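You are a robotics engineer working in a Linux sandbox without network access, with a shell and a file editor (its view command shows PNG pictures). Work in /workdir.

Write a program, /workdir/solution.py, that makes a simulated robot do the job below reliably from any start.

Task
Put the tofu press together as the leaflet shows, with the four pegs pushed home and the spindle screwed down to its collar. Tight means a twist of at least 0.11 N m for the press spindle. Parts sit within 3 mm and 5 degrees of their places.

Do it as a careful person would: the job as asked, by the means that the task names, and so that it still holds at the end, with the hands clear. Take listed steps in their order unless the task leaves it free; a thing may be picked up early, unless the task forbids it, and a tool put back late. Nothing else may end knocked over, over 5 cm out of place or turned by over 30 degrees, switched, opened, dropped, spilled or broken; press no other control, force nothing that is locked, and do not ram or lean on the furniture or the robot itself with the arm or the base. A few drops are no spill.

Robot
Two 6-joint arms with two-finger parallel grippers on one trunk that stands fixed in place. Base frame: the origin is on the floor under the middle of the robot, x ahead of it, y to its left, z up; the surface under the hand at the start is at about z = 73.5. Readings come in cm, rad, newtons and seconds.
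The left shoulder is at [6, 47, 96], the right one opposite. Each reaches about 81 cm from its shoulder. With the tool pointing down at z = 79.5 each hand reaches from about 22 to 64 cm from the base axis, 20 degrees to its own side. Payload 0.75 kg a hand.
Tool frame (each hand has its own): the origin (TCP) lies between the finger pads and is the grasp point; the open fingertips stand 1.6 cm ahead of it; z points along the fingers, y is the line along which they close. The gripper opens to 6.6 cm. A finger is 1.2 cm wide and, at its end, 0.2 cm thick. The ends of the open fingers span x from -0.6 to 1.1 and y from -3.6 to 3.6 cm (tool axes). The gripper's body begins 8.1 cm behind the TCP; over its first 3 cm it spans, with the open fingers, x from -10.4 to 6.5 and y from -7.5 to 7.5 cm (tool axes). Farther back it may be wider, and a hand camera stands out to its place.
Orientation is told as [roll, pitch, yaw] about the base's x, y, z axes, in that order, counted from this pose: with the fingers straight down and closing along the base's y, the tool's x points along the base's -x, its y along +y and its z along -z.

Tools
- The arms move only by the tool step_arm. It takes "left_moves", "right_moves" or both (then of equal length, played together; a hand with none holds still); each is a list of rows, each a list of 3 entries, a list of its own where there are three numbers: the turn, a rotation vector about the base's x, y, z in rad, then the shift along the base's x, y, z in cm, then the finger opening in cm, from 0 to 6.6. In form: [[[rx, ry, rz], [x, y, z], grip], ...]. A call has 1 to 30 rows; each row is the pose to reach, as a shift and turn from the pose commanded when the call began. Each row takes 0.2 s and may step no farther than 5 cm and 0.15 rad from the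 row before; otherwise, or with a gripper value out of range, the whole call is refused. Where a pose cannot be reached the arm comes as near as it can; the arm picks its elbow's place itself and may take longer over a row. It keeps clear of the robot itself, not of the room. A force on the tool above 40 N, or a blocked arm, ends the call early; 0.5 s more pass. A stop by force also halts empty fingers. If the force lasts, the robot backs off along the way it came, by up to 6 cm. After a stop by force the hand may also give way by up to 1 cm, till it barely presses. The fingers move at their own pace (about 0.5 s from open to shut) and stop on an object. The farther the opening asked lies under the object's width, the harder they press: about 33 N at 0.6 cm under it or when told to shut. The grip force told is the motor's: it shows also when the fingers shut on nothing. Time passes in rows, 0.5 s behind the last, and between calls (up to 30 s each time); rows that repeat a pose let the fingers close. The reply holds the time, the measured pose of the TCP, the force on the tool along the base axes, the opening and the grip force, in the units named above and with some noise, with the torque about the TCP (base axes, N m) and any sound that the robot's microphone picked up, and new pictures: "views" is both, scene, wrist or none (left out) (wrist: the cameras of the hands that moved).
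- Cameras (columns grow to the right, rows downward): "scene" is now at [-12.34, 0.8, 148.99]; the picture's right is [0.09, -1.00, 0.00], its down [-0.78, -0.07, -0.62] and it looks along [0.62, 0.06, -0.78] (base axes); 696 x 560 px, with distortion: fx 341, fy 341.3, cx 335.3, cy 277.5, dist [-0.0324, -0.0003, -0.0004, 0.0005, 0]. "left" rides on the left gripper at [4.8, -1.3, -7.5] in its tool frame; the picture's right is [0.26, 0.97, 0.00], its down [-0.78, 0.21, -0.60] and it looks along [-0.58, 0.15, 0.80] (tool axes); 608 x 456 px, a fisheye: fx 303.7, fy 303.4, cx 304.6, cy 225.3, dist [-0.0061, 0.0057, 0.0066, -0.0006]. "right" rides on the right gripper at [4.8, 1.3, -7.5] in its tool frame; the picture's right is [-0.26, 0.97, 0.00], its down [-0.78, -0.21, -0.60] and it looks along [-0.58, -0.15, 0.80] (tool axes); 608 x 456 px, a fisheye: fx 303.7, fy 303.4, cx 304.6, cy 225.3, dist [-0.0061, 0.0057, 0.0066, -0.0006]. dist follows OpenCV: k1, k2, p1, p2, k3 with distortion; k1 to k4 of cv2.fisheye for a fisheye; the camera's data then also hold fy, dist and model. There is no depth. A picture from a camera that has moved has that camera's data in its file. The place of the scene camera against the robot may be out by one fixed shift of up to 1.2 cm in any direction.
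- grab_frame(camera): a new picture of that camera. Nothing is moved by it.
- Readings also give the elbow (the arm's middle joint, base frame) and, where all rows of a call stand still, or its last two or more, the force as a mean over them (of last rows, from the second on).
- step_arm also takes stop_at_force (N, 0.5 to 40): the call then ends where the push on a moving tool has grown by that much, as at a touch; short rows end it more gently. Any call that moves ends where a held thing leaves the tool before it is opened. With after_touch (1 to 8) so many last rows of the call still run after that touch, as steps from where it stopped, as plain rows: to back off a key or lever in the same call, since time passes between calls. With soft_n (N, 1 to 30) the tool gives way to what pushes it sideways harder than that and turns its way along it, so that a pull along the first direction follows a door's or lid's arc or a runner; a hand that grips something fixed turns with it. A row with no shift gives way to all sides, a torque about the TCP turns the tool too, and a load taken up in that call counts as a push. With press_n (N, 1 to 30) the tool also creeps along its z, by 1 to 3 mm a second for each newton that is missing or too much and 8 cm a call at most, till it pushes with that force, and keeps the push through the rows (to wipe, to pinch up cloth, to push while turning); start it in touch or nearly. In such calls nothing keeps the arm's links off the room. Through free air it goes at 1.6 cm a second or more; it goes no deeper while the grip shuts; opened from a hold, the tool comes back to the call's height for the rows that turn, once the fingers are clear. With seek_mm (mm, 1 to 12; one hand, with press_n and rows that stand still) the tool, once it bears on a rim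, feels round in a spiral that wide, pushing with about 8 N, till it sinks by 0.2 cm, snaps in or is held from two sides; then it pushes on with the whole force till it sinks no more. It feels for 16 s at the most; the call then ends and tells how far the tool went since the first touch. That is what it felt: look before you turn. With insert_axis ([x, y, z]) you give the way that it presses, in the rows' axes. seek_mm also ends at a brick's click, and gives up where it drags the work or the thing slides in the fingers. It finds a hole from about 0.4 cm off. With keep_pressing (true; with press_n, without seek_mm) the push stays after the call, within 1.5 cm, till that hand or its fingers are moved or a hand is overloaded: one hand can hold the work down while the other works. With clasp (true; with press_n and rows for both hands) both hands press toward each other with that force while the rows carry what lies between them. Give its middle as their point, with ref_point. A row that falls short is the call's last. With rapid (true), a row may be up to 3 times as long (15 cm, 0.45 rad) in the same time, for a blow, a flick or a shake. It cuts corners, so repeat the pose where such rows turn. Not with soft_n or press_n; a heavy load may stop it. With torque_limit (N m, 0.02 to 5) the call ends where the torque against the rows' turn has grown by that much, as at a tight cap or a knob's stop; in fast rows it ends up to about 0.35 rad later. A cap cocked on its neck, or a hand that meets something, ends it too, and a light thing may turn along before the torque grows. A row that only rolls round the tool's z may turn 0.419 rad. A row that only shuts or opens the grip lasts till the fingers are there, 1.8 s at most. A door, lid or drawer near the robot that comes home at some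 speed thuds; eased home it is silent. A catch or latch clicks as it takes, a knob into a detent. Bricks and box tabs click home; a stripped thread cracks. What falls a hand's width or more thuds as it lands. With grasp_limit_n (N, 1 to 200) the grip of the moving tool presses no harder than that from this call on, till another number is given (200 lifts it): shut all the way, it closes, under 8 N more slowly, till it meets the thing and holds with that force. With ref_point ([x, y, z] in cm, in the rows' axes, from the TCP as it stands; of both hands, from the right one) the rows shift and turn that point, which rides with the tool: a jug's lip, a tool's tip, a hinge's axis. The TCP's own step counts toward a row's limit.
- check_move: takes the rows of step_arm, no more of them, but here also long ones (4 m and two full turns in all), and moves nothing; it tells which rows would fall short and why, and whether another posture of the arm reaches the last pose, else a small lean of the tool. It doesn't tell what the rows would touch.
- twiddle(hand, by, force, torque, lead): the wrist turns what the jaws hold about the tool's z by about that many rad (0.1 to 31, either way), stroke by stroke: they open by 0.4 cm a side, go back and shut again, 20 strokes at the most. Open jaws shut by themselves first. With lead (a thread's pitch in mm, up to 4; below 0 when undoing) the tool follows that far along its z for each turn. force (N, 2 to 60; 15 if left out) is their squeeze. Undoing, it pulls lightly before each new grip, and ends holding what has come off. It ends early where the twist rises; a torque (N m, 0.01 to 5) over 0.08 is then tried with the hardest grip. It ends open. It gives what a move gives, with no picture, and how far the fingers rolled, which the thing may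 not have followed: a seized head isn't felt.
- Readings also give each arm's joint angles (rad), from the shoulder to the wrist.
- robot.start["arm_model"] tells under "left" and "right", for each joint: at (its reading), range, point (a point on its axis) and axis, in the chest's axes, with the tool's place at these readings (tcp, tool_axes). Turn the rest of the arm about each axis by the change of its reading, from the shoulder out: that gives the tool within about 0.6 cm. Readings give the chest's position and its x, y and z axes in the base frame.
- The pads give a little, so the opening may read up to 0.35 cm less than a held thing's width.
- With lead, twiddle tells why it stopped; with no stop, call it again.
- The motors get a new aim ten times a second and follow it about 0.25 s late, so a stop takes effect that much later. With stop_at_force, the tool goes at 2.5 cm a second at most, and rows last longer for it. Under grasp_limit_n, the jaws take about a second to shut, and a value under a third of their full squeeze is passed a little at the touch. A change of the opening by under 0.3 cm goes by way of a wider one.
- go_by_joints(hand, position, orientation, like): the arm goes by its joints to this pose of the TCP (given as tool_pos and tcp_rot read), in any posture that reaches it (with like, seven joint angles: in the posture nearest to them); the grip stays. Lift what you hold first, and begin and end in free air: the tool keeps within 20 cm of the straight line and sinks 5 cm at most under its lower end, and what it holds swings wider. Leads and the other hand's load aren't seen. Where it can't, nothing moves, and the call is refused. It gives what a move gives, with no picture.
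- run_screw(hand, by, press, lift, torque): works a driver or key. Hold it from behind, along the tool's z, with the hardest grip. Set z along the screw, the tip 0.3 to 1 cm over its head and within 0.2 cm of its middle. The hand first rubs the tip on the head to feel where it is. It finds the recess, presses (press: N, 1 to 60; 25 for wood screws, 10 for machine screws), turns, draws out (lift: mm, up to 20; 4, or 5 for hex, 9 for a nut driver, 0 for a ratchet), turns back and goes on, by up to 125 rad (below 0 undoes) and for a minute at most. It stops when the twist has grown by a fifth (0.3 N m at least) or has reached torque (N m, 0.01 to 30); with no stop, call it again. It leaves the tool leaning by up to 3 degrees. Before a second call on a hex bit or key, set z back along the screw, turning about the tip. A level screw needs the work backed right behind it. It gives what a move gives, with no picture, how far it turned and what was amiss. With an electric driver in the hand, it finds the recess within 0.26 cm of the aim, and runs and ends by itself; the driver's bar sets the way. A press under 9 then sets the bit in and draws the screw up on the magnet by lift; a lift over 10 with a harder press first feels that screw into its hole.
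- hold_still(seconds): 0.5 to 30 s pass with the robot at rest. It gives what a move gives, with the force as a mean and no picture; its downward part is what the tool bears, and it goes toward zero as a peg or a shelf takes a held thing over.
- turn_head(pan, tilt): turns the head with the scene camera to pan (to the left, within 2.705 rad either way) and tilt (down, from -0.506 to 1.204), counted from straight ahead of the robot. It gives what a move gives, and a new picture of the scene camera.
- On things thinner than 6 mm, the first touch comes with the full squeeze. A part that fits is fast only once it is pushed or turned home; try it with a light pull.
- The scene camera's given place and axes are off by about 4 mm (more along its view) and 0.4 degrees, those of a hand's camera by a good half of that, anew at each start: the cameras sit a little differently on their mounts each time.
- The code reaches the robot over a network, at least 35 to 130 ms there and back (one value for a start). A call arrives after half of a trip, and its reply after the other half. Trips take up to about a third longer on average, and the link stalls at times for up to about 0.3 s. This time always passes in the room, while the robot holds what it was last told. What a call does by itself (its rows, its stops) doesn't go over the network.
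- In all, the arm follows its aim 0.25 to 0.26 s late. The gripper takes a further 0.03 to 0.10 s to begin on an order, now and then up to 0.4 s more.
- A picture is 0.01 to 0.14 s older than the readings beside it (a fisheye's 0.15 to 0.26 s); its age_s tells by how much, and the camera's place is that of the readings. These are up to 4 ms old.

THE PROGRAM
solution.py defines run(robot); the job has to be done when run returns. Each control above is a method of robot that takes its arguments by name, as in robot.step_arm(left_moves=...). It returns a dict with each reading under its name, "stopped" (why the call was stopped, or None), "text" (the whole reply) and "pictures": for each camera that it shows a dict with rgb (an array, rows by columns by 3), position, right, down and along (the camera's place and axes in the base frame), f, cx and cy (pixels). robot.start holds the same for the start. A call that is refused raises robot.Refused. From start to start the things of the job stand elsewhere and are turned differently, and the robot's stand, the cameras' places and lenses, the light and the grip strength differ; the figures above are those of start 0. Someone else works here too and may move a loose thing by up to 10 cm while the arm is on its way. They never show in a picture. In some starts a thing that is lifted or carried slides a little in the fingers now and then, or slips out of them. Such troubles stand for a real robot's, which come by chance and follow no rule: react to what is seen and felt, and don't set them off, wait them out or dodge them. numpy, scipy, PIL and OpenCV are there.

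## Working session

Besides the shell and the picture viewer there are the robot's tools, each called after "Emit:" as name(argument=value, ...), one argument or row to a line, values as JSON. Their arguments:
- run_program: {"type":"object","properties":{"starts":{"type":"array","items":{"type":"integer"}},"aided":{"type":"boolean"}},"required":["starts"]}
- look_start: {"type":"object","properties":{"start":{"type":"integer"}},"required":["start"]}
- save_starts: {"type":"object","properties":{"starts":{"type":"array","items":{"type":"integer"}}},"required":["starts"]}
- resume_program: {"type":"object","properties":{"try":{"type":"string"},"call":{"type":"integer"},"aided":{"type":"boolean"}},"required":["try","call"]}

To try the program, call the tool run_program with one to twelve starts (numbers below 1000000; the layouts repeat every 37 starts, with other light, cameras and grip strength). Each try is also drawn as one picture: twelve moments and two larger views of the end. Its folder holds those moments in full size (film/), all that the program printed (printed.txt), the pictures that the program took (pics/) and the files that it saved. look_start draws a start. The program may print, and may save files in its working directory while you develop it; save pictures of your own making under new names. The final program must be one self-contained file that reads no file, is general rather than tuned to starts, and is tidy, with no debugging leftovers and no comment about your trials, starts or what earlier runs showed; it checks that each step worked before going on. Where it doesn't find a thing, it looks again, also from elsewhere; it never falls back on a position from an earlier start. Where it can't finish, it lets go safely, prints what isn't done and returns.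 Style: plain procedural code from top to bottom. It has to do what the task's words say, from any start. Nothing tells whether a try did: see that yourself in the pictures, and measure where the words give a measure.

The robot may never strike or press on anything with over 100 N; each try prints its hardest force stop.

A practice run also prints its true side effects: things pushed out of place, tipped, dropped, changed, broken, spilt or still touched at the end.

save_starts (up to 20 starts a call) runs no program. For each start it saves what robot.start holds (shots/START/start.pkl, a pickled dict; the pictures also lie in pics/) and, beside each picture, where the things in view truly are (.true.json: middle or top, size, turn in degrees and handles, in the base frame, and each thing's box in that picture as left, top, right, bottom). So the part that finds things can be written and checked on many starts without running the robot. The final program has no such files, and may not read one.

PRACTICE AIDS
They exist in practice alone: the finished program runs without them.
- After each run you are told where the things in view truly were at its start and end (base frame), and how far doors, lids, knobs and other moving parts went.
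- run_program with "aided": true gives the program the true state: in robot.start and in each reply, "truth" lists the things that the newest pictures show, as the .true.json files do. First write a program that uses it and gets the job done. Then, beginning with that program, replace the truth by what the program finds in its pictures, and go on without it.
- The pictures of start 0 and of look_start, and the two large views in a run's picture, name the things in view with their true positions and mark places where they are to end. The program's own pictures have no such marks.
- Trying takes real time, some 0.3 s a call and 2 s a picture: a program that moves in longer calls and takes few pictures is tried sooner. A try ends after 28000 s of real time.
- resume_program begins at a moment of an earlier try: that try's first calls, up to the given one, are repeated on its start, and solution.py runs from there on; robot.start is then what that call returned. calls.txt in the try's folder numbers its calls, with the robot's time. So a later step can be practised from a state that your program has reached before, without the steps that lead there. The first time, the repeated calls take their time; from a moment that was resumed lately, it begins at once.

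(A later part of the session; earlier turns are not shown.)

```bash
cd /workdir; ls; wc -l src/*; cat src/45_search.py
```

```text
build.py
dev
old
pics
runs
shots
solution.py
src
start0
   169 src/10_math.py
   162 src/20_models.py
   152 src/30_state.py
   215 src/40_vision.py
   212 src/45_search.py
   439 src/50_plan.py
   186 src/60_motion.py
   127 src/65_look.py
   701 src/70_task.py
  2363 total
# ---------------------------------------------------------------- finding things by colour

FLAT = np.array([1, 1, 0, 0, 0, 1])
DBG = []
FALLEN = np.array([0.6, 0.6, 0.6, 0.3, 0.3, 0.3])
RESTING = np.array([0.6, 0.6, 0.04, 0.01, 0.01, 0.15])


def likeness(picture):
    """Per pixel and material, how well the colour suits, from 0 to 1."""
    red, green, blue = np.log(255 * picture["linear"] ** (1 / 2.2) + 6).transpose(2, 0, 1)
    colour = np.dstack([red - blue, red - green, green - 4.8])
    mat = (colour < (-0.27, -0.11, 1)).all(2) & (green > 4.1)
    if mat.sum() > 1500:
        colour -= np.median(colour[mat], 0) - COLOURS[BLUE]
    near = np.exp(-0.5 * norm((colour[:, :, None] - np.float32(COLOURS)) / np.float32([0.22, 0.1, 0.6])) ** 2)
    wood = np.clip((colour[..., :1] + colour[..., 1:2] - 0.1) / 0.2, 0, 1)
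    suits = np.where(np.arange(len(COLOURS)) >= PALE, wood, 1 - wood) * (0.55 + 0.45 * near)
    suits[..., UNKNOWN] = 0.75
    return suits


def coarse_rays(picture):
    """The rays through every third pixel."""
    height, width = picture["rgb"].shape[:2]
    pixels = grid(np.arange(1.0, height + 1, 3), np.arange(1.0, width + 1, 3))[:, None, ::-1].copy()
    lens = np.array([[picture["f"], 0, picture["cx"]], [0, picture["fy"], picture["cy"]], [0, 0, 1]])
    straighten = cv2.fisheye.undistortPoints if picture["model"] == "fisheye" else cv2.undistortPoints
    flat = straighten(pixels, lens, np.array(picture["dist"], float))[:, 0]
    return unit(np.c_[flat, np.ones(len(flat))])


def evidence(picture, names):
    """What the named bodies and the arms explain of a picture: depth and material per coarse ray."""
    if "suits" not in picture:
        rays = coarse_rays(picture)
        arms = np.concatenate([arm_depth(picture["balls"], some) for some in np.array_split(rays, 8)])
        picture.update(suits=likeness(picture), rays=rays, arms=arms)
    view = camera_pose(picture)
    depth, material = picture["arms"], np.full(len(picture["arms"]), UNKNOWN)
    if names:
        solids = solids_in(view, names)
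        distance, face = cast(solids, picture["rays"])
        depth, material = np.minimum(depth, distance), np.where(distance < depth, solids["material"][face // 3], UNKNOWN)
    return picture, inv(view), depth, material


def support(views, points, materials):
    """How much better the pictures are explained with these points, and how many of them they show."""
    gain = shown = 0
    for picture, into_camera, depth, explained in views:
        local = at(into_camera, points)
        pixels = project(picture, local)
        visible = in_frame(picture, local, pixels)
        column, row = np.moveaxis(np.rint(pixels * visible[..., None]).astype(int), -1, 0)
        ray = row // 3 * -(-picture["rgb"].shape[1] // 3) + column // 3
        visible &= norm(local) < depth[ray] + 0.3
        better = picture["suits"][row, column, materials] - picture["suits"][row, column, explained[ray]]
        gain, shown = gain + (better * visible).mean(-1), shown + visible.mean(-1)
    return gain, shown


def jiggle(poses, spread):
    """Poses moved at random along and about the base's axes."""
    centre = shift(poses[:, :3, 3])
    return centre @ from_step(RANDOM.normal(size=(len(poses), 6)) * spread) @ inv(centre) @ poses


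def climb(score, poses, spread, rounds=4):
    """The best-scoring pose near the given ones."""
    for scale in np.geomspace(1, 0.2, rounds):
        best = poses[np.argsort(-score(poses))[:8]]
        poses = np.concatenate([best, jiggle(np.repeat(best, 12, 0), np.multiply(spread, scale))])
    return poses[np.argmax(score(poses))]


def resting_poses(name):
    """How a part can rest at the mat's origin, the way in which it is laid out first."""
    body, poses = model(name), []
    for rotation in KINDS[PARTS[name]][2]:
        middle = at(rotation, body["cloud"]).mean(0)
        poses.append(shift((-middle[X], -middle[Y], -at(rotation, body["points"])[:, Z].min())) @ rotation)
    return poses


def laid_poses(name, views):
    """Poses of a part as it is laid out, on the spots of the mat that look most like it."""
    body, rest = model(name), resting_poses(name)[0]
    spots = pose_of("mat") @ shift(grid(np.arange(-30, 32, 0.9), np.arange(-48, 49, 0.9), [0]))
    spun = at(turns(16) @ rest, body["cloud"][:16, None])[:, 0] * [0.4, 0.4, 1]
    likely = spots[np.argsort(-support(views, at(spots, spun), body["cloud_material"][:16])[0])[:400]]
    return (likely[:, None] @ turns(20)[:max(1, 20 // len(symmetries(name)))] @ rest).reshape(-1, 4, 4)


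def fallen_poses(name, views):
    """Poses of a part turned any way, its length along two points in space that look like its wood."""
    body, extent = model(name), np.ptp(model(name)["points"], axis=0)
    points = at(pose_of("mat"), RANDOM.uniform((-30, -48, -1), (32, 56, 3), (60000, 3)))
    if name in LOST:
        below = np.r_[LOST[name][:2], pose_of("mat")[Z, 3] + 1.5]
        points = np.vstack([points, RANDOM.normal(below, (8, 8, 3.5), (60000, 3))])
    gain = support(views, points[:, None], body["cloud_material"][:1])[0]
    gain[points[:, Z] < TABLE_HEIGHT] = 0
    a, b = np.concatenate([points[np.argsort(-gain)[RANDOM.integers(count, size=(2, 4000))]] for count in (30, 150, 700)], 1)
    a, b = (ends[norm(b - a) < extent.max()] for ends in (a, b))
    along = from_step(np.c_[(a + b) / 2, PI * unit(unit(b - a) + EYE[extent.argmax(), :3])])
    rolled = along @ turn(extent.argmax(), RANDOM.uniform(0, 2 * PI, len(a)))
    return rolled @ shift(-body["cloud"].mean(0))


def search(name, pictures, any_way):
    """A few poses at which a part explains colours that the others leave, and how well it does."""
    body = model(name)
    views, middle = [evidence(picture, [other for other in bodies() if other != name]) for picture in pictures], shift(body["cloud"].mean(0))

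    def score(poses, count=160):
        return support(views, at(poses @ inv(middle), body["cloud"][:count]), body["cloud_material"][:count])[0]

    poses = (fallen_poses if any_way else laid_poses)(name, views) @ middle
    poses = poses[np.argsort(-score(poses, 30))]
    found = [pose_of("mat") @ slot @ middle for slot in RACK_SLOTS.get(PARTS[name], [])]
    for _ in range(5 if any_way else 4):
        if len(poses):
            near = norm((poses - poses[0])[:, :3, 3]) < 2.5
            found.append(climb(score, poses[near][:60], *((FALLEN, 12) if any_way else (RESTING * FLAT, 4))))
            poses = poses[~near]
    least = (0.1 if any_way else 0.3) + (max(0, score(pose_of(name) @ middle)) if name in PARENT else 0)
    return [(pose @ inv(middle), gain) for pose, gain in zip(found, score(np.array(found))) if gain > least]


def fit_from(pictures, name, starts, shown=None):
    """Set a node to that of the starting poses from which its edges match best; the first is favoured."""
    before, trials = remember(), []
    for pose in starts:
        LOCAL[name] = inv(pose_of(PARENT[name])) @ pose
        seen, share = fit(pictures, [shown or name], (9, 3))[shown or name]
        trials.append((share * seen / (seen + 4) - 0.02 * bool(trials), LOCAL[name]))
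        restore(before)
    quality, LOCAL[name] = max(trials, key=lambda trial: trial[0])
    return quality


def find(name, pictures, any_way=False):
    """Search for a loose part by its colours, and take the pose at which its edges match best."""
    before, best, middle = remember(), (0, remember()), shift(model(name)["cloud"].mean(0))
    spins = {"upright": turns(12)[:6], "spindle": turns(18)[:3]}.get(PARTS[name], EYE[None])
    if any_way:
        spins = middle @ np.vstack([spins, turn(X, PI) @ spins]) @ inv(middle)
    for pose, gain in search(name, pictures, any_way):
        put(name, "mat", pose, RESTING)
        loosen(name, any_way * np.array([0, 0, 0.5, 0.15, 0.15, 0]), shift((pose @ middle)[:3, 3]))
        quality = fit_from(pictures, name, pose @ spins)
        DBG.append((pose, gain, quality, pose_of(name)))
        if quality > 0.48 and quality ** 2 * gain > best[0]:
            best = (quality ** 2 * gain, remember())
        restore(before)
    restore(best[1])
    return best[0] > 0


def find_in_rack(name, pictures):
    """Look for a part in the free slots of its rack."""
    body, views = model(name), [evidence(picture, bodies()) for picture in pictures]
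    for slot in RACK_SLOTS.get(PARTS[name], []):
        pose = pose_of("mat") @ slot
        gain, shown = support(views, at(pose, body["cloud"]), body["cloud_material"])
        if gain > 0.25 * shown and all(norm(pose_of(other)[:3, 3] - pose[:3, 3]) > 2 for other in bodies()):
            put(name, "mat", pose, [0.2, 0.1, 0.06, 0.015, 0.015, 0.02])
            return True
    return False


def find_mat(picture):
    body, views = model("mat"), [evidence(picture, [])]
    points = grid(np.linspace(-27.5, 27.5, 18), np.linspace(-44.5, 44.5, 28), [0])
    poses = shift(grid(np.arange(40, 80, 3), np.arange(-24, 25, 3), [TABLE_HEIGHT - body["points"][:, Z].min()]))
    pose = climb(lambda some: support(views, at(some, points), BLUE)[0], poses, [2, 2, 0, 0, 0, 0.06], 6)
    put("mat", None, pose, [2, 2, 0.3, 0.002, 0.002, 0.03])
    return fit([picture], ["mat"], (14, 12, 6, 3))["mat"][1] > 0.4


def find_hand(hand, picture):
    """Learn how a hand's camera sits, by its fingers, and where the hand truly is, by the parts."""
    camera = hand + " camera"
    fit_from([picture], camera, jiggle(np.tile(pose_of(camera), (24, 1, 1)), [0.2] * 3 + [0] * 3), hand)
    fit([picture], [hand], (3,))
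    _, into_camera, arms, unknown = evidence(picture, [])
    view, tool = camera_pose(picture), pose_of(hand)
    solids = solids_in(view, bodies())
    depth, face = cast(solids, picture["rays"])
    materials = solids["material"][face // 3]
    wooden = np.nonzero(face // 3 >= len(model("mat")["half"]))[0]
    k = np.concatenate([RANDOM.permutation(group)[:300] for group in (wooden, np.nonzero(materials == BLUE)[0])])
    points = at(view, picture["rays"][k] * depth[k, None])
    views = [(picture, into_camera, arms, unknown)]

    def score(poses):
        gain, shown = support(views, at(tool @ inv(poses), points), materials[k])
        return (gain - 0.02) / (shown + 0.03)

    spread = np.array([0.7] * 3 + [0.05] * 3)
    best = climb(score, jiggle(np.tile(tool, (1200, 1, 1)), spread), spread / 2, 6)
    constrain(hand, "mat", inv(pose_of("mat")) @ best, [0.7] * 3 + [0.015] * 3)
    fit([picture], bodies(), (16, 12, 6, 3))


def pin(picture):
    """Fix a picture's camera to the mat, so that it can be used after the camera has moved on."""
    picture.update(offset=inv(pose_of("mat")) @ camera_pose(picture), node="mat")
    return picture
```

```bash
cd /workdir; cat src/70_task.py
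```

```text
# ---------------------------------------------------------------- the leaflet

def job(label, kind, seat, depth, tips, guides=(), floor=0.0):
    """One part to fit.

    It goes in along its own -z toward its seat in the bed's axes, from the height at which its
    tips meet their holes (depth) to the one at which pushing ends (floor). Guides are the
    earlier jobs whose parts it goes into or onto, one for each tip. Tries counts how often it
    has had to be pushed again.
    """
    return dict(label=label, kind=kind, seat=seat, depth=depth, hover=depth + 2.6, floor=floor,
                tips=np.array(tips, float), guides=guides, tries=0)


def leaflet():
    ends, origin, level = (("left", -1), ("right", 1)), [(0, 0, 0)], turn(X, PI / 2)
    jobs = [job(f"{end} upright", "upright", shift((a * SOCKET_X, 0, PLATE)), 3.6, [(-1.5, 0, 0), (1.5, 0, 0)])
            for end, a in ends]
    jobs += [job(f"lower {end} peg", "peg", shift((a * SOCKET_X, PEG_SHANK - 1.84, PLATE + LOWER_HOLE)) @ level,
                 PEG_SHANK, origin) for end, a in ends]
    jobs += [job(f"{end} slat", "slat", shift((a * SLAT_X, 0, PLATE)), 1.05, [(0, -2.2, 0), (0, 2.2, 0)])
             for end, a in ends]
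    jobs += [job(f"{end} long side", "long side", shift((0, b * LONG_Y, PLATE)), 0.7, [(-4.5, 0, 0), (4.5, 0, 0)])
             for end, b in (("far", 1), ("near", -1))]
    jobs += [job(f"{end} short side", "short side", shift((a * SHORT_X, 0, PLATE)) @ turn(Z, PI / 2), 6.0,
                 [(-LONG_Y, 0, 1.5), (LONG_Y, 0, 1.5)], ("near long side", "far long side")) for end, a in ends]
    jobs += [job("lid", "lid", shift((0, 0, PLATE + 1.6)), 4.4, [(-5.8, 0, 0), (5.8, 0, 0)],
                 ("left short side", "right short side")),
             job("block", "block", shift((0, 0, PLATE + 5.8)), 1.0, origin, ("lid",)),
             job("beam", "beam", shift((0, 0, PLATE + SHOULDER_Z)), 4.6, [(-SOCKET_X, 0, 0), (SOCKET_X, 0, 0)],
                 ("left upright", "right upright"))]
    jobs += [job(f"upper {end} peg", "peg", shift((a * SOCKET_X, PEG_SHANK - 1.8, PLATE + UPPER_HOLE)) @ level,
                 PEG_SHANK - 0.8, origin, (f"{end} upright",)) for end, a in ends]
    return jobs + [job("spindle", "spindle", shift((0, 0, PLATE + SHOULDER_Z + BEAM_TOP - COLLAR_Z)), COLLAR_Z,
                       origin, ("beam",), COLLAR_Z - THREAD_Z)]


JOBS = {entry["label"]: entry for entry in leaflet()}
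# Once a part of the second kind is in, those of the first kind can no longer leave their places.
HELD_DOWN_BY = {"upright": "slat", "slat": "lid", "long side": "short side", "short side": "lid", "lid": "block",
                "block": "spindle", "beam": "spindle"}


def job_for(name):
    """The next job that takes a part of this kind."""
    return min((entry for entry in JOBS.values() if entry["kind"] == PARTS[name]), key=lambda entry: entry["label"] in FITTED)


def nearest_twin(name, pose):
    """Of the poses in which a part looks the same, the one nearest to how it is turned now."""
    twins = pose @ symmetries(name)
    return twins[np.argmax((twins[:, :3, :3] * pose_of(name)[:3, :3]).sum((1, 2)))]


def seat_of(job):
    return bed_frame() @ job["seat"]


def goal_of(job):
    """A job's seat, shifted and turned by as much as its guides stand off theirs."""
    seat, tips, moved = seat_of(job), job["tips"], []
    if not job["guides"] or any(FITTED.get(label) not in PARENT for label in job["guides"]):
        return seat
    for tip, label in zip(tips, job["guides"]):
        name = FITTED[label]
        moved.append(at(inv(seat) @ pose_of(name) @ inv(nearest_twin(name, seat_of(JOBS[label]))) @ seat, tip[None])[0])
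    span = moved[-1] - moved[0]
    return seat @ shift(np.mean(moved - tips, 0) * [1, 1, len(moved) == 1]) @ turn(Z, np.arctan2(span[Y], span[X]))


def tip_errors(name, job):
    """Where a part's tips are, counted from where they are to end, in the axes of its goal."""
    return at(inv(nearest_twin(name, goal_of(job))) @ pose_of(name), job["tips"]) - job["tips"]


def misfit(name, job):
    """How high a part stands over its goal, how far its tips are off sideways, and how far it leans."""
    off = tip_errors(name, job)
    return off[:, Z].mean(), norm(off[:, :2]).max(), np.arccos(np.clip(goal_of(job)[:3, Z] @ pose_of(name)[:3, Z], -1, 1))


def is_started(name, job):
    height, aside, lean = misfit(name, job)
    return -1.5 < height < job["depth"] - 0.3 and aside < 0.6 and lean < 0.25


def is_home(name, job, slack=0.0):
    """Whether a part is down in its place; the spindle only has to be down on its thread."""
    height, _, lean = misfit(name, job)
    allowed = {"spindle": 0.3, "peg": 0.13}.get(job["kind"], 0.18) + slack
    return is_started(name, job) and height < job["floor"] + allowed and (lean < 0.065 + slack / 4 or job["kind"] == "peg")


# ---------------------------------------------------------------- handling parts

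def grip(robot, hand, name, grasp, width):
    """Shut the fingers on a part and check that they have it."""
    set_grip(robot, hand, 0)
    loosen(name, [0.08, 0.3, 0.08, 0.1, 0.02, 0.1], pose_of(hand) @ shift(PAD))
    if not width - 0.6 < ARMS[hand]["width"] < width + 0.3:
        set_grip(robot, hand, jaw_opening(hand, name, pose_of(hand), max(width, ARMS[hand]["width"])))
        raise RuntimeError(f"the {hand} hand missed the {PARTS[name]}")
    ARMS[hand]["holding"] = width
    attach(name, hand)
    slid = to_step(LOCAL[name] @ grasp) * [1, 0, 1, 0, 1, 0]
    constrain(hand, name, grasp @ inv(from_step(slid)), [9, 0.04, 9, 0.015, 9, 0.015])


def reach_for(robot, hand, name, grasp, width):
    """Bring the open fingers round a part, making sure on the way that it is still there."""
    planned = pose_of(name) @ grasp
    cameras = HANDS if PARENT[name] in HANDS else [hand]

    def check():
        moved = to_step(inv(planned) @ pose_of(name) @ grasp)
        if norm(moved[:3]) > 1.5 or norm(moved[3:]) > 0.25:
            raise RuntimeError(f"the {PARTS[name]} has moved")

    travel(robot, hand, joints_for(hand, planned @ shift((0, 0, -STANDOFF))), jaw_opening(hand, name, planned, width))
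    if not is_seen(look(robot, cameras, held_by(OTHER[hand]))[1], name) and PARENT[name] == "mat" and name != "bed":
        lose(name)
        raise RuntimeError(f"the {PARTS[name]} is no longer where it was")
    check()
    settle(robot, hand, pose_of(name) @ grasp @ shift((0, 0, -3.3)), planned[:3, Z], 0.2)
    glide(robot, hand, pose_of(name) @ grasp @ shift((0, 0, -1.1)))
    look(robot, cameras)
    check()
    glide(robot, hand, pose_of(name) @ grasp, 0.6, 0.4)
    if norm((pose_of(hand) - pose_of(name) @ grasp)[:3, 3]) > 0.18:
        glide(robot, hand, pose_of(name) @ grasp, learning=0)


def take(robot, hand, name, grasp, width):
    reach_for(robot, hand, name, grasp, width)
    grip(robot, hand, name, grasp, width)


def back_off(robot, hand, name):
    """Open the fingers round a part and draw the hand away."""
    back = -pose_of(hand)[:3, Z]
    set_grip(robot, hand, jaw_opening(hand, name, pose_of(hand), ARMS[hand]["holding"]))
    get_clear(robot, hand, [back, unit(back + UP), UP])


def let_go(robot, name, support):
    """Leave a part to a support, and look at how it stands."""
    hand = PARENT[name]
    attach(name, support)
    back_off(robot, hand, name)
    loosen(name, 1.5 * JOLT)
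    shaken(hand)
    look(robot, doubted=name)


def shaken(hand):
    """Allow for what a hand's push may have done to its load, to the bed, and to the parts within their play."""
    may_slip(hand, 1)
    loosen("bed", JOLT * FLAT)
    for name in bodies():
        if PARENT[name] == "bed":
            loosen(name, JOLT * [1, 1, 0.3, 0.5, 0.5, 0.5] * (1 if LOCAL[name][Z, 3] > 3 else 0.3))
            if name in SEATS:
                free = 9 * (PARTS[name] in ("peg", "spindle"))
                constrain(name, "bed", SEATS[name], [0.3, 0.3, 0.2 + free, 0.08, 0.08, 0.08 + free])


def put_down(robot, name):
    """Set a held part down on a free spot of the mat."""
    hand = PARENT[name]
    draw_out(robot, hand)
    get_clear(robot, hand, [UP])
    pose = plan_rest(job_for(name), hand, name, inv(LOCAL[name]), ARMS[hand]["holding"])[1]
    if pose is None:
        raise RuntimeError(f"there is no room to set the {PARTS[name]} down")
    travel(robot, hand, joints_for(hand, shift(4 * UP) @ pose @ inv(LOCAL[name])))
    look(robot, [hand], name)
    settle(robot, hand, shift(UP) @ pose @ inv(LOCAL[name]), -UP, 0.25)
    glide(robot, hand, shift(-0.3 * UP) @ pose @ inv(LOCAL[name]), 0.4, 0)
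    let_go(robot, name, "mat")


def hand_over(robot, name, job, variety):
    """Pass a part to the other hand, in a grasp that suits the job or one from which it can be passed back.

    Failing both, it is passed in any grasp or set down, by turns.
    """
    giver, (tools, widths, penalties) = PARENT[name], GRASPS[PARTS[name]]

    def plan(costs):
        return best_handover(name, giver, inv(LOCAL[name])[None], [ARMS[giver]["holding"]], np.zeros(1), costs)[2:]

    taken, pose = plan(final_costs(OTHER[giver], name, job))
    if pose is None:
        taken, pose = plan(relay_costs(OTHER[giver], name, job))
    suits = pose is not None
    if not suits and variety % 2:
        taken, pose = plan(penalties)
    if pose is None:
        put_down(robot, name)
    else:
        travel(robot, giver, joints_for(giver, pose @ inv(LOCAL[name])))
        take(robot, OTHER[giver], name, tools[taken], widths[taken[1]])
        back_off(robot, giver, name)
    if not suits:
        raise RuntimeError("the grasp does not suit yet")


def slide(robot, name, hand, grasp, width, steps):
    """Slide a part over the mat: gripped or, with no width, under the fingertips."""
    reach_for(robot, hand, name, grasp, width)
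    if width:
        set_grip(robot, hand, 0)
    poses = pose_of(name) @ steps[[0, *range(len(steps))]]
    follow(robot, hand, joints_for(hand, shift(-UP * (width == 0)) @ poses @ grasp), 0)
    put(name, "mat", poses[-1], RESTING)
    ARMS[hand]["holding"] = width
    back_off(robot, hand, name)
    survey(robot)


def make_way(robot, names, suits, variety):
    """Set aside the neighbour that keeps a test from holding for one of some parts, or slide that part to where it holds.

    If neither helps, the neighbours go one by one, the nearest first.
    """
    nearer = np.vstack([at(pose_of(name), model(name)["points"]) for name in names]) - (1, 0, 0)
    gaps = {other: body_distance(other, at(inv(pose_of(other)), nearer)).min()
            for other in bodies()[2:] if other not in names and PARENT[other] == "mat"}
    near = [other for other in sorted(gaps, key=gaps.get) if gaps[other] < 12 and PARTS[other] not in RACK_SLOTS]
    if any(set_aside(robot, other, variety) for other in near if without(other, lambda: any(map(suits, names)))):
        return
    for name in names:
        plan = plan_slide(name, lambda: suits(name)) if name == "bed" or is_flat(name) else None
        if plan:
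            return slide(robot, name, *plan)
    if near[variety:]:
        set_aside(robot, near[variety], variety)
    raise RuntimeError(f"the {PARTS[names[0]]} is out of reach")


def set_aside(robot, name, variety):
    """Move a part to a free spot within reach; False if that cannot be done.

    Jaws that come askew either turn the part square as they shut or hold it by its corners.
    """
    picks = {hand: easiest_pick(name, hand, variety) for hand in HANDS}
    costs = {hand: plan_rest(job_for(name), hand, name, *pick[:2])[0] for hand, pick in picks.items() if pick}
    if min(costs.values(), default=np.inf) == np.inf:
        return False
    hand = min(costs, key=costs.get)
    grasp, width, skewed = picks[hand]
    reach_for(robot, hand, name, skewed, width + min(1.2, 4 * norm(to_step(inv(grasp) @ skewed)[3:])))
    set_grip(robot, hand, 0)
    if ARMS[hand]["width"] < width + 0.15:
        LOCAL[name] = LOCAL[name] @ skewed @ inv(grasp)
    else:
        grasp, width = skewed, min(ARMS[hand]["width"], width + 1.5)
    grip(robot, hand, name, grasp, width)
    put_down(robot, name)
    return True


def is_flat(name):
    return len(symmetries(name)) == 2 and np.ptp(at(pose_of(name), model(name)["points"])[:, Z]) < 3.2


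def draw_bed_near(robot, job, variety):
    """Take a step toward having the bed within reach of both arms; True once it is."""
    if bed_excess() < (5 if "far long side" in FITTED else 1 if FITTED else 0):
        return True
    plan = plan_slide("bed", lambda: bed_excess() < -1 and pose_of("bed")[X, 3] < WORK_SPOT[X, 3] + 2)
    if plan:
        slide(robot, "bed", *plan)
    else:
        make_way(robot, ["bed"], lambda name: bed_excess() < -0.5, variety)
    return False


def is_shut_off(name):
    """Whether the press, as it stands when a part's turn comes, keeps both hands from that part."""
    state, spare = remember(), [other for other in PARTS if other != name]
    for earlier in JOBS.values():
        other = next((other for other in spare if PARTS[other] == earlier["kind"]), None)
        if other is None:
            break
        spare.remove(other)
        put(other, "bed", seat_of(earlier), JOLT)
    grippable = is_grippable(name)
    restore(state)
    return not grippable


def fetch_early(robot, job, variety):
    """Take a step toward having a part where it can be picked up when its turn comes; True once it is."""
    name = job["label"]
    job["tries"] += 1
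    if name not in PARENT or job["tries"] > 3 or not is_shut_off(name):
        return True
    if not set_aside(robot, name, variety):
        make_way(robot, [name], is_grippable, variety)
    return False


# ---------------------------------------------------------------- fitting parts

def tool_at(name, job, height, aside=(0, 0)):
    """The tool's pose that holds a part at a height over its goal."""
    return nearest_twin(name, goal_of(job)) @ shift((*aside, height)) @ inv(LOCAL[name])


def watch(robot, name, job, anew):
    """Bring the free hand's camera to where it sees a part meet its place; anew, from another side."""
    hand = PARENT[name]
    tips, mouth = at(pose_of(name), job["tips"]), at(goal_of(job), job["tips"] + (0, 0, job["depth"]))
    own = at(pose_of(name), model(name)["points"])
    press = np.vstack([at(pose_of(other), model(other)["points"]) for other in ["bed", *FITTED.values()]])
    groups = [points[np.argsort(norm(points - spot))[:count]] for points, spots, count in
              ((own, tips, 50), (press, mouth, 80)) for spot in spots]
    seated = tool_at(name, job, 0)
    sweep = joints_for(hand, np.array([pose_of(hand), seated, seated @ shift((0, 0, -STANDOFF))]))
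    lines = [mouth.mean(0) - pose_of(each + " camera")[:3, 3] for each in (HANDS if anew else [hand])]
    q = plan_view(OTHER[hand], groups, (16, 20, 25, 32), (0.4, 0.65, 0.9, 1.15), sweep, lines)
    travel(robot, OTHER[hand], parking(OTHER[hand]) if q is None else q)


def line_up(robot, name, job, aside):
< truncated lines 327-357 >
...gain a little aside."""
    hand, twin = PARENT[name], nearest_twin(name, goal_of(job))
    aside = -0.06 * twin[Z, :2]  # a level push rises a little as it sets off
    line_up(robot, name, job, aside)
    follow(robot, hand, approach(name, job, aside)[-1:], 0)
    for _ in range(5):
        error = tip_errors(name, job).mean(0)
        if error[Z] < job["depth"] - 0.2:
            break
        aside = np.clip(0.5 * aside - 0.3 * error[:2] + RANDOM.normal(0, 0.04, 2), -0.2, 0.2)
        far, near, there, beyond = approach(name, job, aside)
        follow(robot, hand, [there, near, far, far, near, *np.linspace(there, beyond, 4)], 0)
    look_after_push(robot, name)
    if not is_started(name, job):
        rub(robot, name, job)
        look_after_push(robot, name)


def push_home(robot, name, job):
    """Push a started part on in steps, rubbing it free where it sticks; True if it can then be let go.

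    That is so when it is home, when the hand itself has met something, or when it sticks deep in.
    """
    hand, level, stalls, aside = PARENT[name], job["kind"] == "peg", 0, np.zeros(2)
    while stalls < 4 and is_started(name, job):
        before = misfit(name, job)[0]
        step = 1.0 if level or before > job["depth"] - 1.1 else 1.6
        aim = max(job["floor"] - (0.2 if level else 0.4), before - step) - (0.05 if level else 0.1) * stalls
        glide(robot, hand, tool_at(name, job, aim, aside), 0.6, 0)
        look_after_push(robot, name)
        if aim < job["floor"] - 0.15 and is_home(name, job, 0.3 if level else 0.1 + 0.06 * stalls):
            return True
        error = tip_errors(name, job).mean(0)
        if not level:
            aside = np.clip(aside - 0.7 * (error - error.clip(-0.08, 0.08))[:2], -0.4, 0.4)
        if before - error[Z] < 0.35:
            if clearance(hand, posture(hand), ARMS[hand]["width"], name) < -0.05:
                return is_started(name, job)
            stalls += 1
            rub(robot, name, job, aside)
            look_after_push(robot, name)
    return is_started(name, job) and misfit(name, job)[0] < 0.4 * job["depth"]


def draw_out(robot, hand):
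    """Draw a hand's load straight back if it is in or at the mouth of its place; a fitted part is let go."""
    name = held_by(hand)
    if name in SEATS:
        let_go(robot, name, "bed")
    elif name:
        job = job_for(name)
        height, aside, _ = misfit(name, job)
        if -2 < height < job["depth"] + 0.6 and aside < 2.5:
            glide(robot, hand, shift((job["depth"] + 1.2 - height) * pose_of(name)[:3, Z]) @ pose_of(hand), learning=0)
            look_after_push(robot, name)


def look_closely(robot, name):
    """Look at a part on the bed from nearby and square to the way it goes in."""
    hand = "left" if pose_of(name)[Y, 3] > pose_of("bed")[Y, 3] - 3 else "right"
    points = at(pose_of(name), model(name)["points"])
    look_at(robot, hand, points, 9 + np.ptp(points, axis=0).max(), [pose_of(name)[:3, Z]] * 3)
    loosen(name, JOLT)
    look(robot, [hand], name)


def poke(robot, name, job):
    """Push a started peg home with the fingertips, which leave it again without dragging it."""
    hand, tool = plan_poke(name, job)

    def tool_before(height):
        return goal_of(job) @ shift((0, 0, height)) @ tool

    travel(robot, hand, joints_for(hand, tool_before(misfit(name, job)[0] + POKE_RUN)), POKE_OPENING)
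    look(robot, [hand])
    for gap in (1.9, 0.9):
        glide(robot, hand, tool_before(misfit(name, job)[0] + gap), 0.6)
    look(robot, [hand])
    for _ in range(3):
        short = (inv(goal_of(job)) @ pose_of(hand) @ inv(tool))[Z, 3]
        if short > 0.03:
            glide(robot, hand, tool_before(-0.25 - short * (short < 0.4)), 0.25, 0)
    LOCAL[name] = LOCAL[name] @ shift((0, 0, -misfit(name, job)[0]))
    glide(robot, hand, tool_before(0.6), 0.15, 0)
    glide(robot, hand, tool_before(POKE_RUN))
    shaken(hand)
    look_closely(robot, name)


def centre(robot, name, job):
    """Nudge the lid, by its handle or by the block on it, to the middle of its play in the mould."""
    hand, aim = PARENT[name], (inv(seat_of(job)) @ goal_of(job))[:3, 3] * [1, 1, 0]
    for _ in range(5):
        off = (inv(seat_of(job)) @ pose_of(name))[:3, 3] * [1, 1, 0]
        if norm(off) < 0.1:
            break
        aim = np.clip(aim - 0.7 * off, -0.4, 0.4)
        glide(robot, hand, nearest_twin(name, seat_of(job) @ shift(aim)) @ inv(LOCAL[name]), learning=0)
        shaken(hand)
        look(robot)


def place(robot, name, job):
    """Push a part home from over its place, and let go."""
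    for attempt in range(4):
        watch(robot, name, job, attempt > 0)
        look(robot, doubted=name)
        if not is_started(name, job):
            if hover_pose(name, job) is None:
                raise RuntimeError("it has slid too far in the fingers")
            start_in(robot, name, job)
        if push_home(robot, name, job):
            if job["kind"] in ("lid", "block"):
                centre(robot, name, job)
            return let_go(robot, name, "bed")
        draw_out(robot, PARENT[name])
    raise RuntimeError("it does not go in")


def fit_part(robot, job, variety):
    """Take a job's next step from how things stand; True once its part is seen to be home."""
    spare = [name for name in PARTS if PARTS[name] == job["kind"] and name not in SEATS]
    known = [name for name in spare if name in PARENT]
    held = [name for name in known if PARENT[name] in HANDS]
    started = [name for name in known if is_started(name, job)]
    if held and held == started:
        place(robot, held[0], job)
    elif held:
        name, hand = held[0], PARENT[held[0]]
        get_clear(robot, hand, [UP])
        hover = hover_pose(name, job)
        if hover is None:
            hand_over(robot, name, job, variety)
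        else:
            travel(robot, hand, joints_for(hand, hover))
            place(robot, name, job)
    elif started and is_home(started[0], job, min(0.1, 0.03 * (variety + job["tries"]))):
        FITTED[job["label"]], SEATS[started[0]] = started[0], inv(pose_of("bed")) @ nearest_twin(started[0], seat_of(job))
        job["tries"] = 0
    elif started and job["kind"] == "peg" and variety % 3 < 2:
        job["tries"] += 1
        poke(robot, started[0], job)
    elif known and not started and not is_placeable(known[0], job):
        make_way(robot, ["bed"], lambda name: is_placeable(known[0], job), variety)
    elif known:
        job["tries"] += bool(started)
        pick = plan_pick(job, started or known, variety)
        if pick:
            take(robot, *pick)
        elif not any(set_aside(robot, name, variety) for name in started or known):
            make_way(robot, known, is_grippable, variety)
    else:
        survey(robot, variety)
        if not any(name in PARENT for name in spare):
            raise RuntimeError("it is not to be seen")
    return job["label"] in FITTED


# ---------------------------------------------------------------- screwing the spindle down

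SIXTH = PI / 3
PITCH = 0.5
TWIST = 0.2


def plan_stroke():
    """The hand that turns the spindle, its grasp on the knob, and how far it can turn in one stroke."""
    tools, widths, _ = GRASPS["spindle"]
    tools, options = tools[:, widths == KNOB_WIDTH].reshape(-1, 4, 4), []
    levels = pose_of("spindle") @ shift([(0, 0, 0), (0, 0, -misfit("spindle", JOBS["spindle"])[0])])
    for hand in HANDS:
        for sweep in (SIXTH, 2 * SIXTH):
            poses = [level @ turn(Z, -angle) for level in levels for angle in np.linspace(0, sweep, 4)]
            costs = holding_costs(hand, "spindle", poses, tools, WIDE - 0.6) + 3 / sweep
            options.append((costs.min(), hand, tools[costs.argmin()], sweep))
    cost, hand, grasp, sweep = min(options, key=lambda option: option[0])
    if cost == np.inf:
        raise RuntimeError("no hand can turn the spindle")
    return hand, grasp, sweep


def turn_left(end):
    """How far the spindle has still to turn, clockwise, to stand as at the end of a stroke."""
    return to_step(inv(pose_of("bed") @ end) @ pose_of("spindle"))[5]


def on_thread():
    """The spindle's pose, set upright in the middle of its hole."""
    goal = goal_of(JOBS["spindle"])
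    error = inv(goal) @ pose_of("spindle")
    return goal @ shift((0, 0, error[Z, 3])) @ turn(Z, np.arctan2(error[Y, X], error[X, X]))


def tighten(robot, job, variety):
    """Turn the spindle down by its knob, stroke by stroke, to the job's stop height or until it is tight on its collar."""
    hand, grasp, sweep = plan_stroke()
    travel(robot, OTHER[hand], parking(OTHER[hand]))
    reach_for(robot, hand, "spindle", grasp, KNOB_WIDTH)
    end, proof = inv(pose_of("bed")) @ on_thread() @ turn(Z, -sweep), 0
    for _ in range(40):
        height = misfit("spindle", job)[0]
        grip(robot, hand, "spindle", grasp, KNOB_WIDTH)
        pace = 0.12 if height > 0.15 + PITCH * sweep / (2 * PI) else 0.035
        angles = np.arange(pace, max(turn_left(end), 0.3) + pace / 2, pace)
        poses = on_thread() @ turn(Z, -angles) @ shift(np.outer(angles, (0, 0, -PITCH / (2 * PI))))
        stopped = follow(robot, hand, joints_for(hand, poses @ inv(LOCAL["spindle"])), 0, torque_limit=TWIST)
        attach("spindle", "bed")
        LOCAL["spindle"] = inv(pose_of("bed")) @ on_thread()
        set_grip(robot, hand, WIDE)
        loosen("spindle", [0.05, 0.05, 0.15, 0.01, 0.01, 0.08])
        loosen("bed", 3 * JOLT * FLAT)
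        look(robot, [hand])
        # Two stops on the twist, with the collar seen to be down, prove it tight.
        proof = proof + (1 if stopped else 0.3) if misfit("spindle", job)[0] < 0.2 else 0
        if proof >= 2 or misfit("spindle", job)[0] < job["stop_height"]:
            back_off(robot, hand, "spindle")
            return True
        back = SIXTH * int((sweep - turn_left(end)) / SIXTH + 0.3)
        LOCAL["spindle"] = LOCAL["spindle"] @ turn(Z, back)
        angles = np.linspace(back, 0, int(back / 0.13) + 2)
        follow(robot, hand, joints_for(hand, on_thread() @ turn(Z, -angles) @ grasp), 0.6)
        if norm((pose_of(hand) - on_thread() @ grasp)[:3, 3]) > 0.18:
            glide(robot, hand, on_thread() @ grasp, learning=0)
    raise RuntimeError("the spindle does not come down")


# ---------------------------------------------------------------- the whole job

def carry_on(robot, step, job):
    """Repeat a step until it reports success; after a setback, draw both hands clear and look round."""
    setbacks, clear = 0, True
    for _ in range(30):
        try:
            if not clear:
                clear = True
                for hand in HANDS:
                    draw_out(robot, hand)
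                    get_clear(robot, hand, [UP] if held_by(hand) else [-pose_of(hand)[:3, Z], UP])
                if "bed" in PARENT:
                    look(robot, ["scene", *HANDS])
            if step(robot, job, setbacks):
                return True
        except (RuntimeError, LookupError, ValueError, robot.Refused) as setback:
            print(f"{job['label']}: {setback}")
            setbacks, clear = setbacks + 1, False
            if setbacks > 7:
                break
    return False


def is_in_place(label):
    """Whether a job's part has been fitted and, as far as the estimate tells, still is."""
    held_down = any(PARTS[name] == HELD_DOWN_BY.get(JOBS[label]["kind"]) for name in SEATS)
    return label in FITTED and (held_down or is_home(FITTED[label], JOBS[label], slack=0.14))


def inspect(robot, job, variety):
    """Look closely at a fitted part, and count it as loose again if it is not home."""
    name = FITTED[job["label"]]
    look_closely(robot, name)
    if not is_home(name, job, slack=0.04):
        del FITTED[job["label"]], SEATS[name]
    return True


def work_through(robot):
    """Fit, in the leaflet's order, whatever is not in place; True if every part then is."""
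    for _ in range(3 * len(JOBS)):
        job = next((job for label, job in JOBS.items() if not is_in_place(label)), None)
        if job is None:
            break
        if job["label"] in FITTED:
            carry_on(robot, inspect, job)
        else:
            carry_on(robot, draw_bed_near, job)
            if not carry_on(robot, fit_part, job):
                break
    return len(FITTED) == len(JOBS)


def secure_pegs(robot, job, variety):
    """Go round the pegs, the upper ones first, pushing home any that has worked out, until all four are seen home."""
    sound = 0
    for peg in 3 * [entry for entry in JOBS.values() if entry["kind"] == "peg"][::-1]:
        name, sound = FITTED[peg["label"]], sound + 1
        look_closely(robot, name)
        for slack in (0.04, 0.08):
            if is_started(name, peg) and not is_home(name, peg, slack + 0.02 * variety):
                poke(robot, name, peg)
                sound = 1
        if sound == 4:
            break
    return True


def withdraw(robot, job, variety):
    """Set down whatever is still held, in the end on what lies right below, and take both hands clear."""
    for hand in HANDS:
        if held_by(hand) and variety < 3:
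            put_down(robot, held_by(hand))
        elif held_by(hand):
            tools = shift(np.outer(np.arange(0, 40, 0.3), -UP)) @ pose_of(hand)
            q = joints_for(hand, tools)
            glide(robot, hand, tools[np.argmax((room(hand, q, ARMS[hand]["width"]) < 0) | (leeway(q) < -0.05))], learning=0)
            let_go(robot, held_by(hand), "mat")
    for hand in HANDS:
        travel(robot, hand, parking(hand))
    return True


def find_all(robot, job, variety):
    """Find the parts; while one is missing, look twice more from elsewhere."""
    if not job["tries"]:
        get_bearings(robot)
    survey(robot, 2 * job["tries"])
    job["tries"] += 1
    return not unknown_parts() or job["tries"] > 2


def assemble(robot):
    """Fit all parts and screw the spindle down; True if it is tight.

    Screwing rocks the pegs loose, so they are seen to before the last turn and after it.
    """
    carry_on(robot, draw_bed_near, dict(label="making room"))
    for name in PARTS:
        if name != "bed" and PARTS[name] not in RACK_SLOTS:
            carry_on(robot, fetch_early, dict(label=name, tries=0))
    tight = False
    if work_through(robot):
        for stop_height in (0.45, -np.inf):
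            tight = carry_on(robot, tighten, dict(JOBS["spindle"], stop_height=stop_height))
            carry_on(robot, secure_pegs, dict(label="securing the pegs"))
    return tight


def run(robot):
    begin_estimate(robot.start)
    begin_arms()
    tight = carry_on(robot, find_all, dict(label="finding the parts", tries=0)) and assemble(robot)
    carry_on(robot, withdraw, dict(label="withdrawing"))
    left = [label for label in JOBS if not is_in_place(label)] + ([] if tight else ["screwing the spindle down"])
    print("Not done: " + ", ".join(left) if left else "The press is put together.")
```

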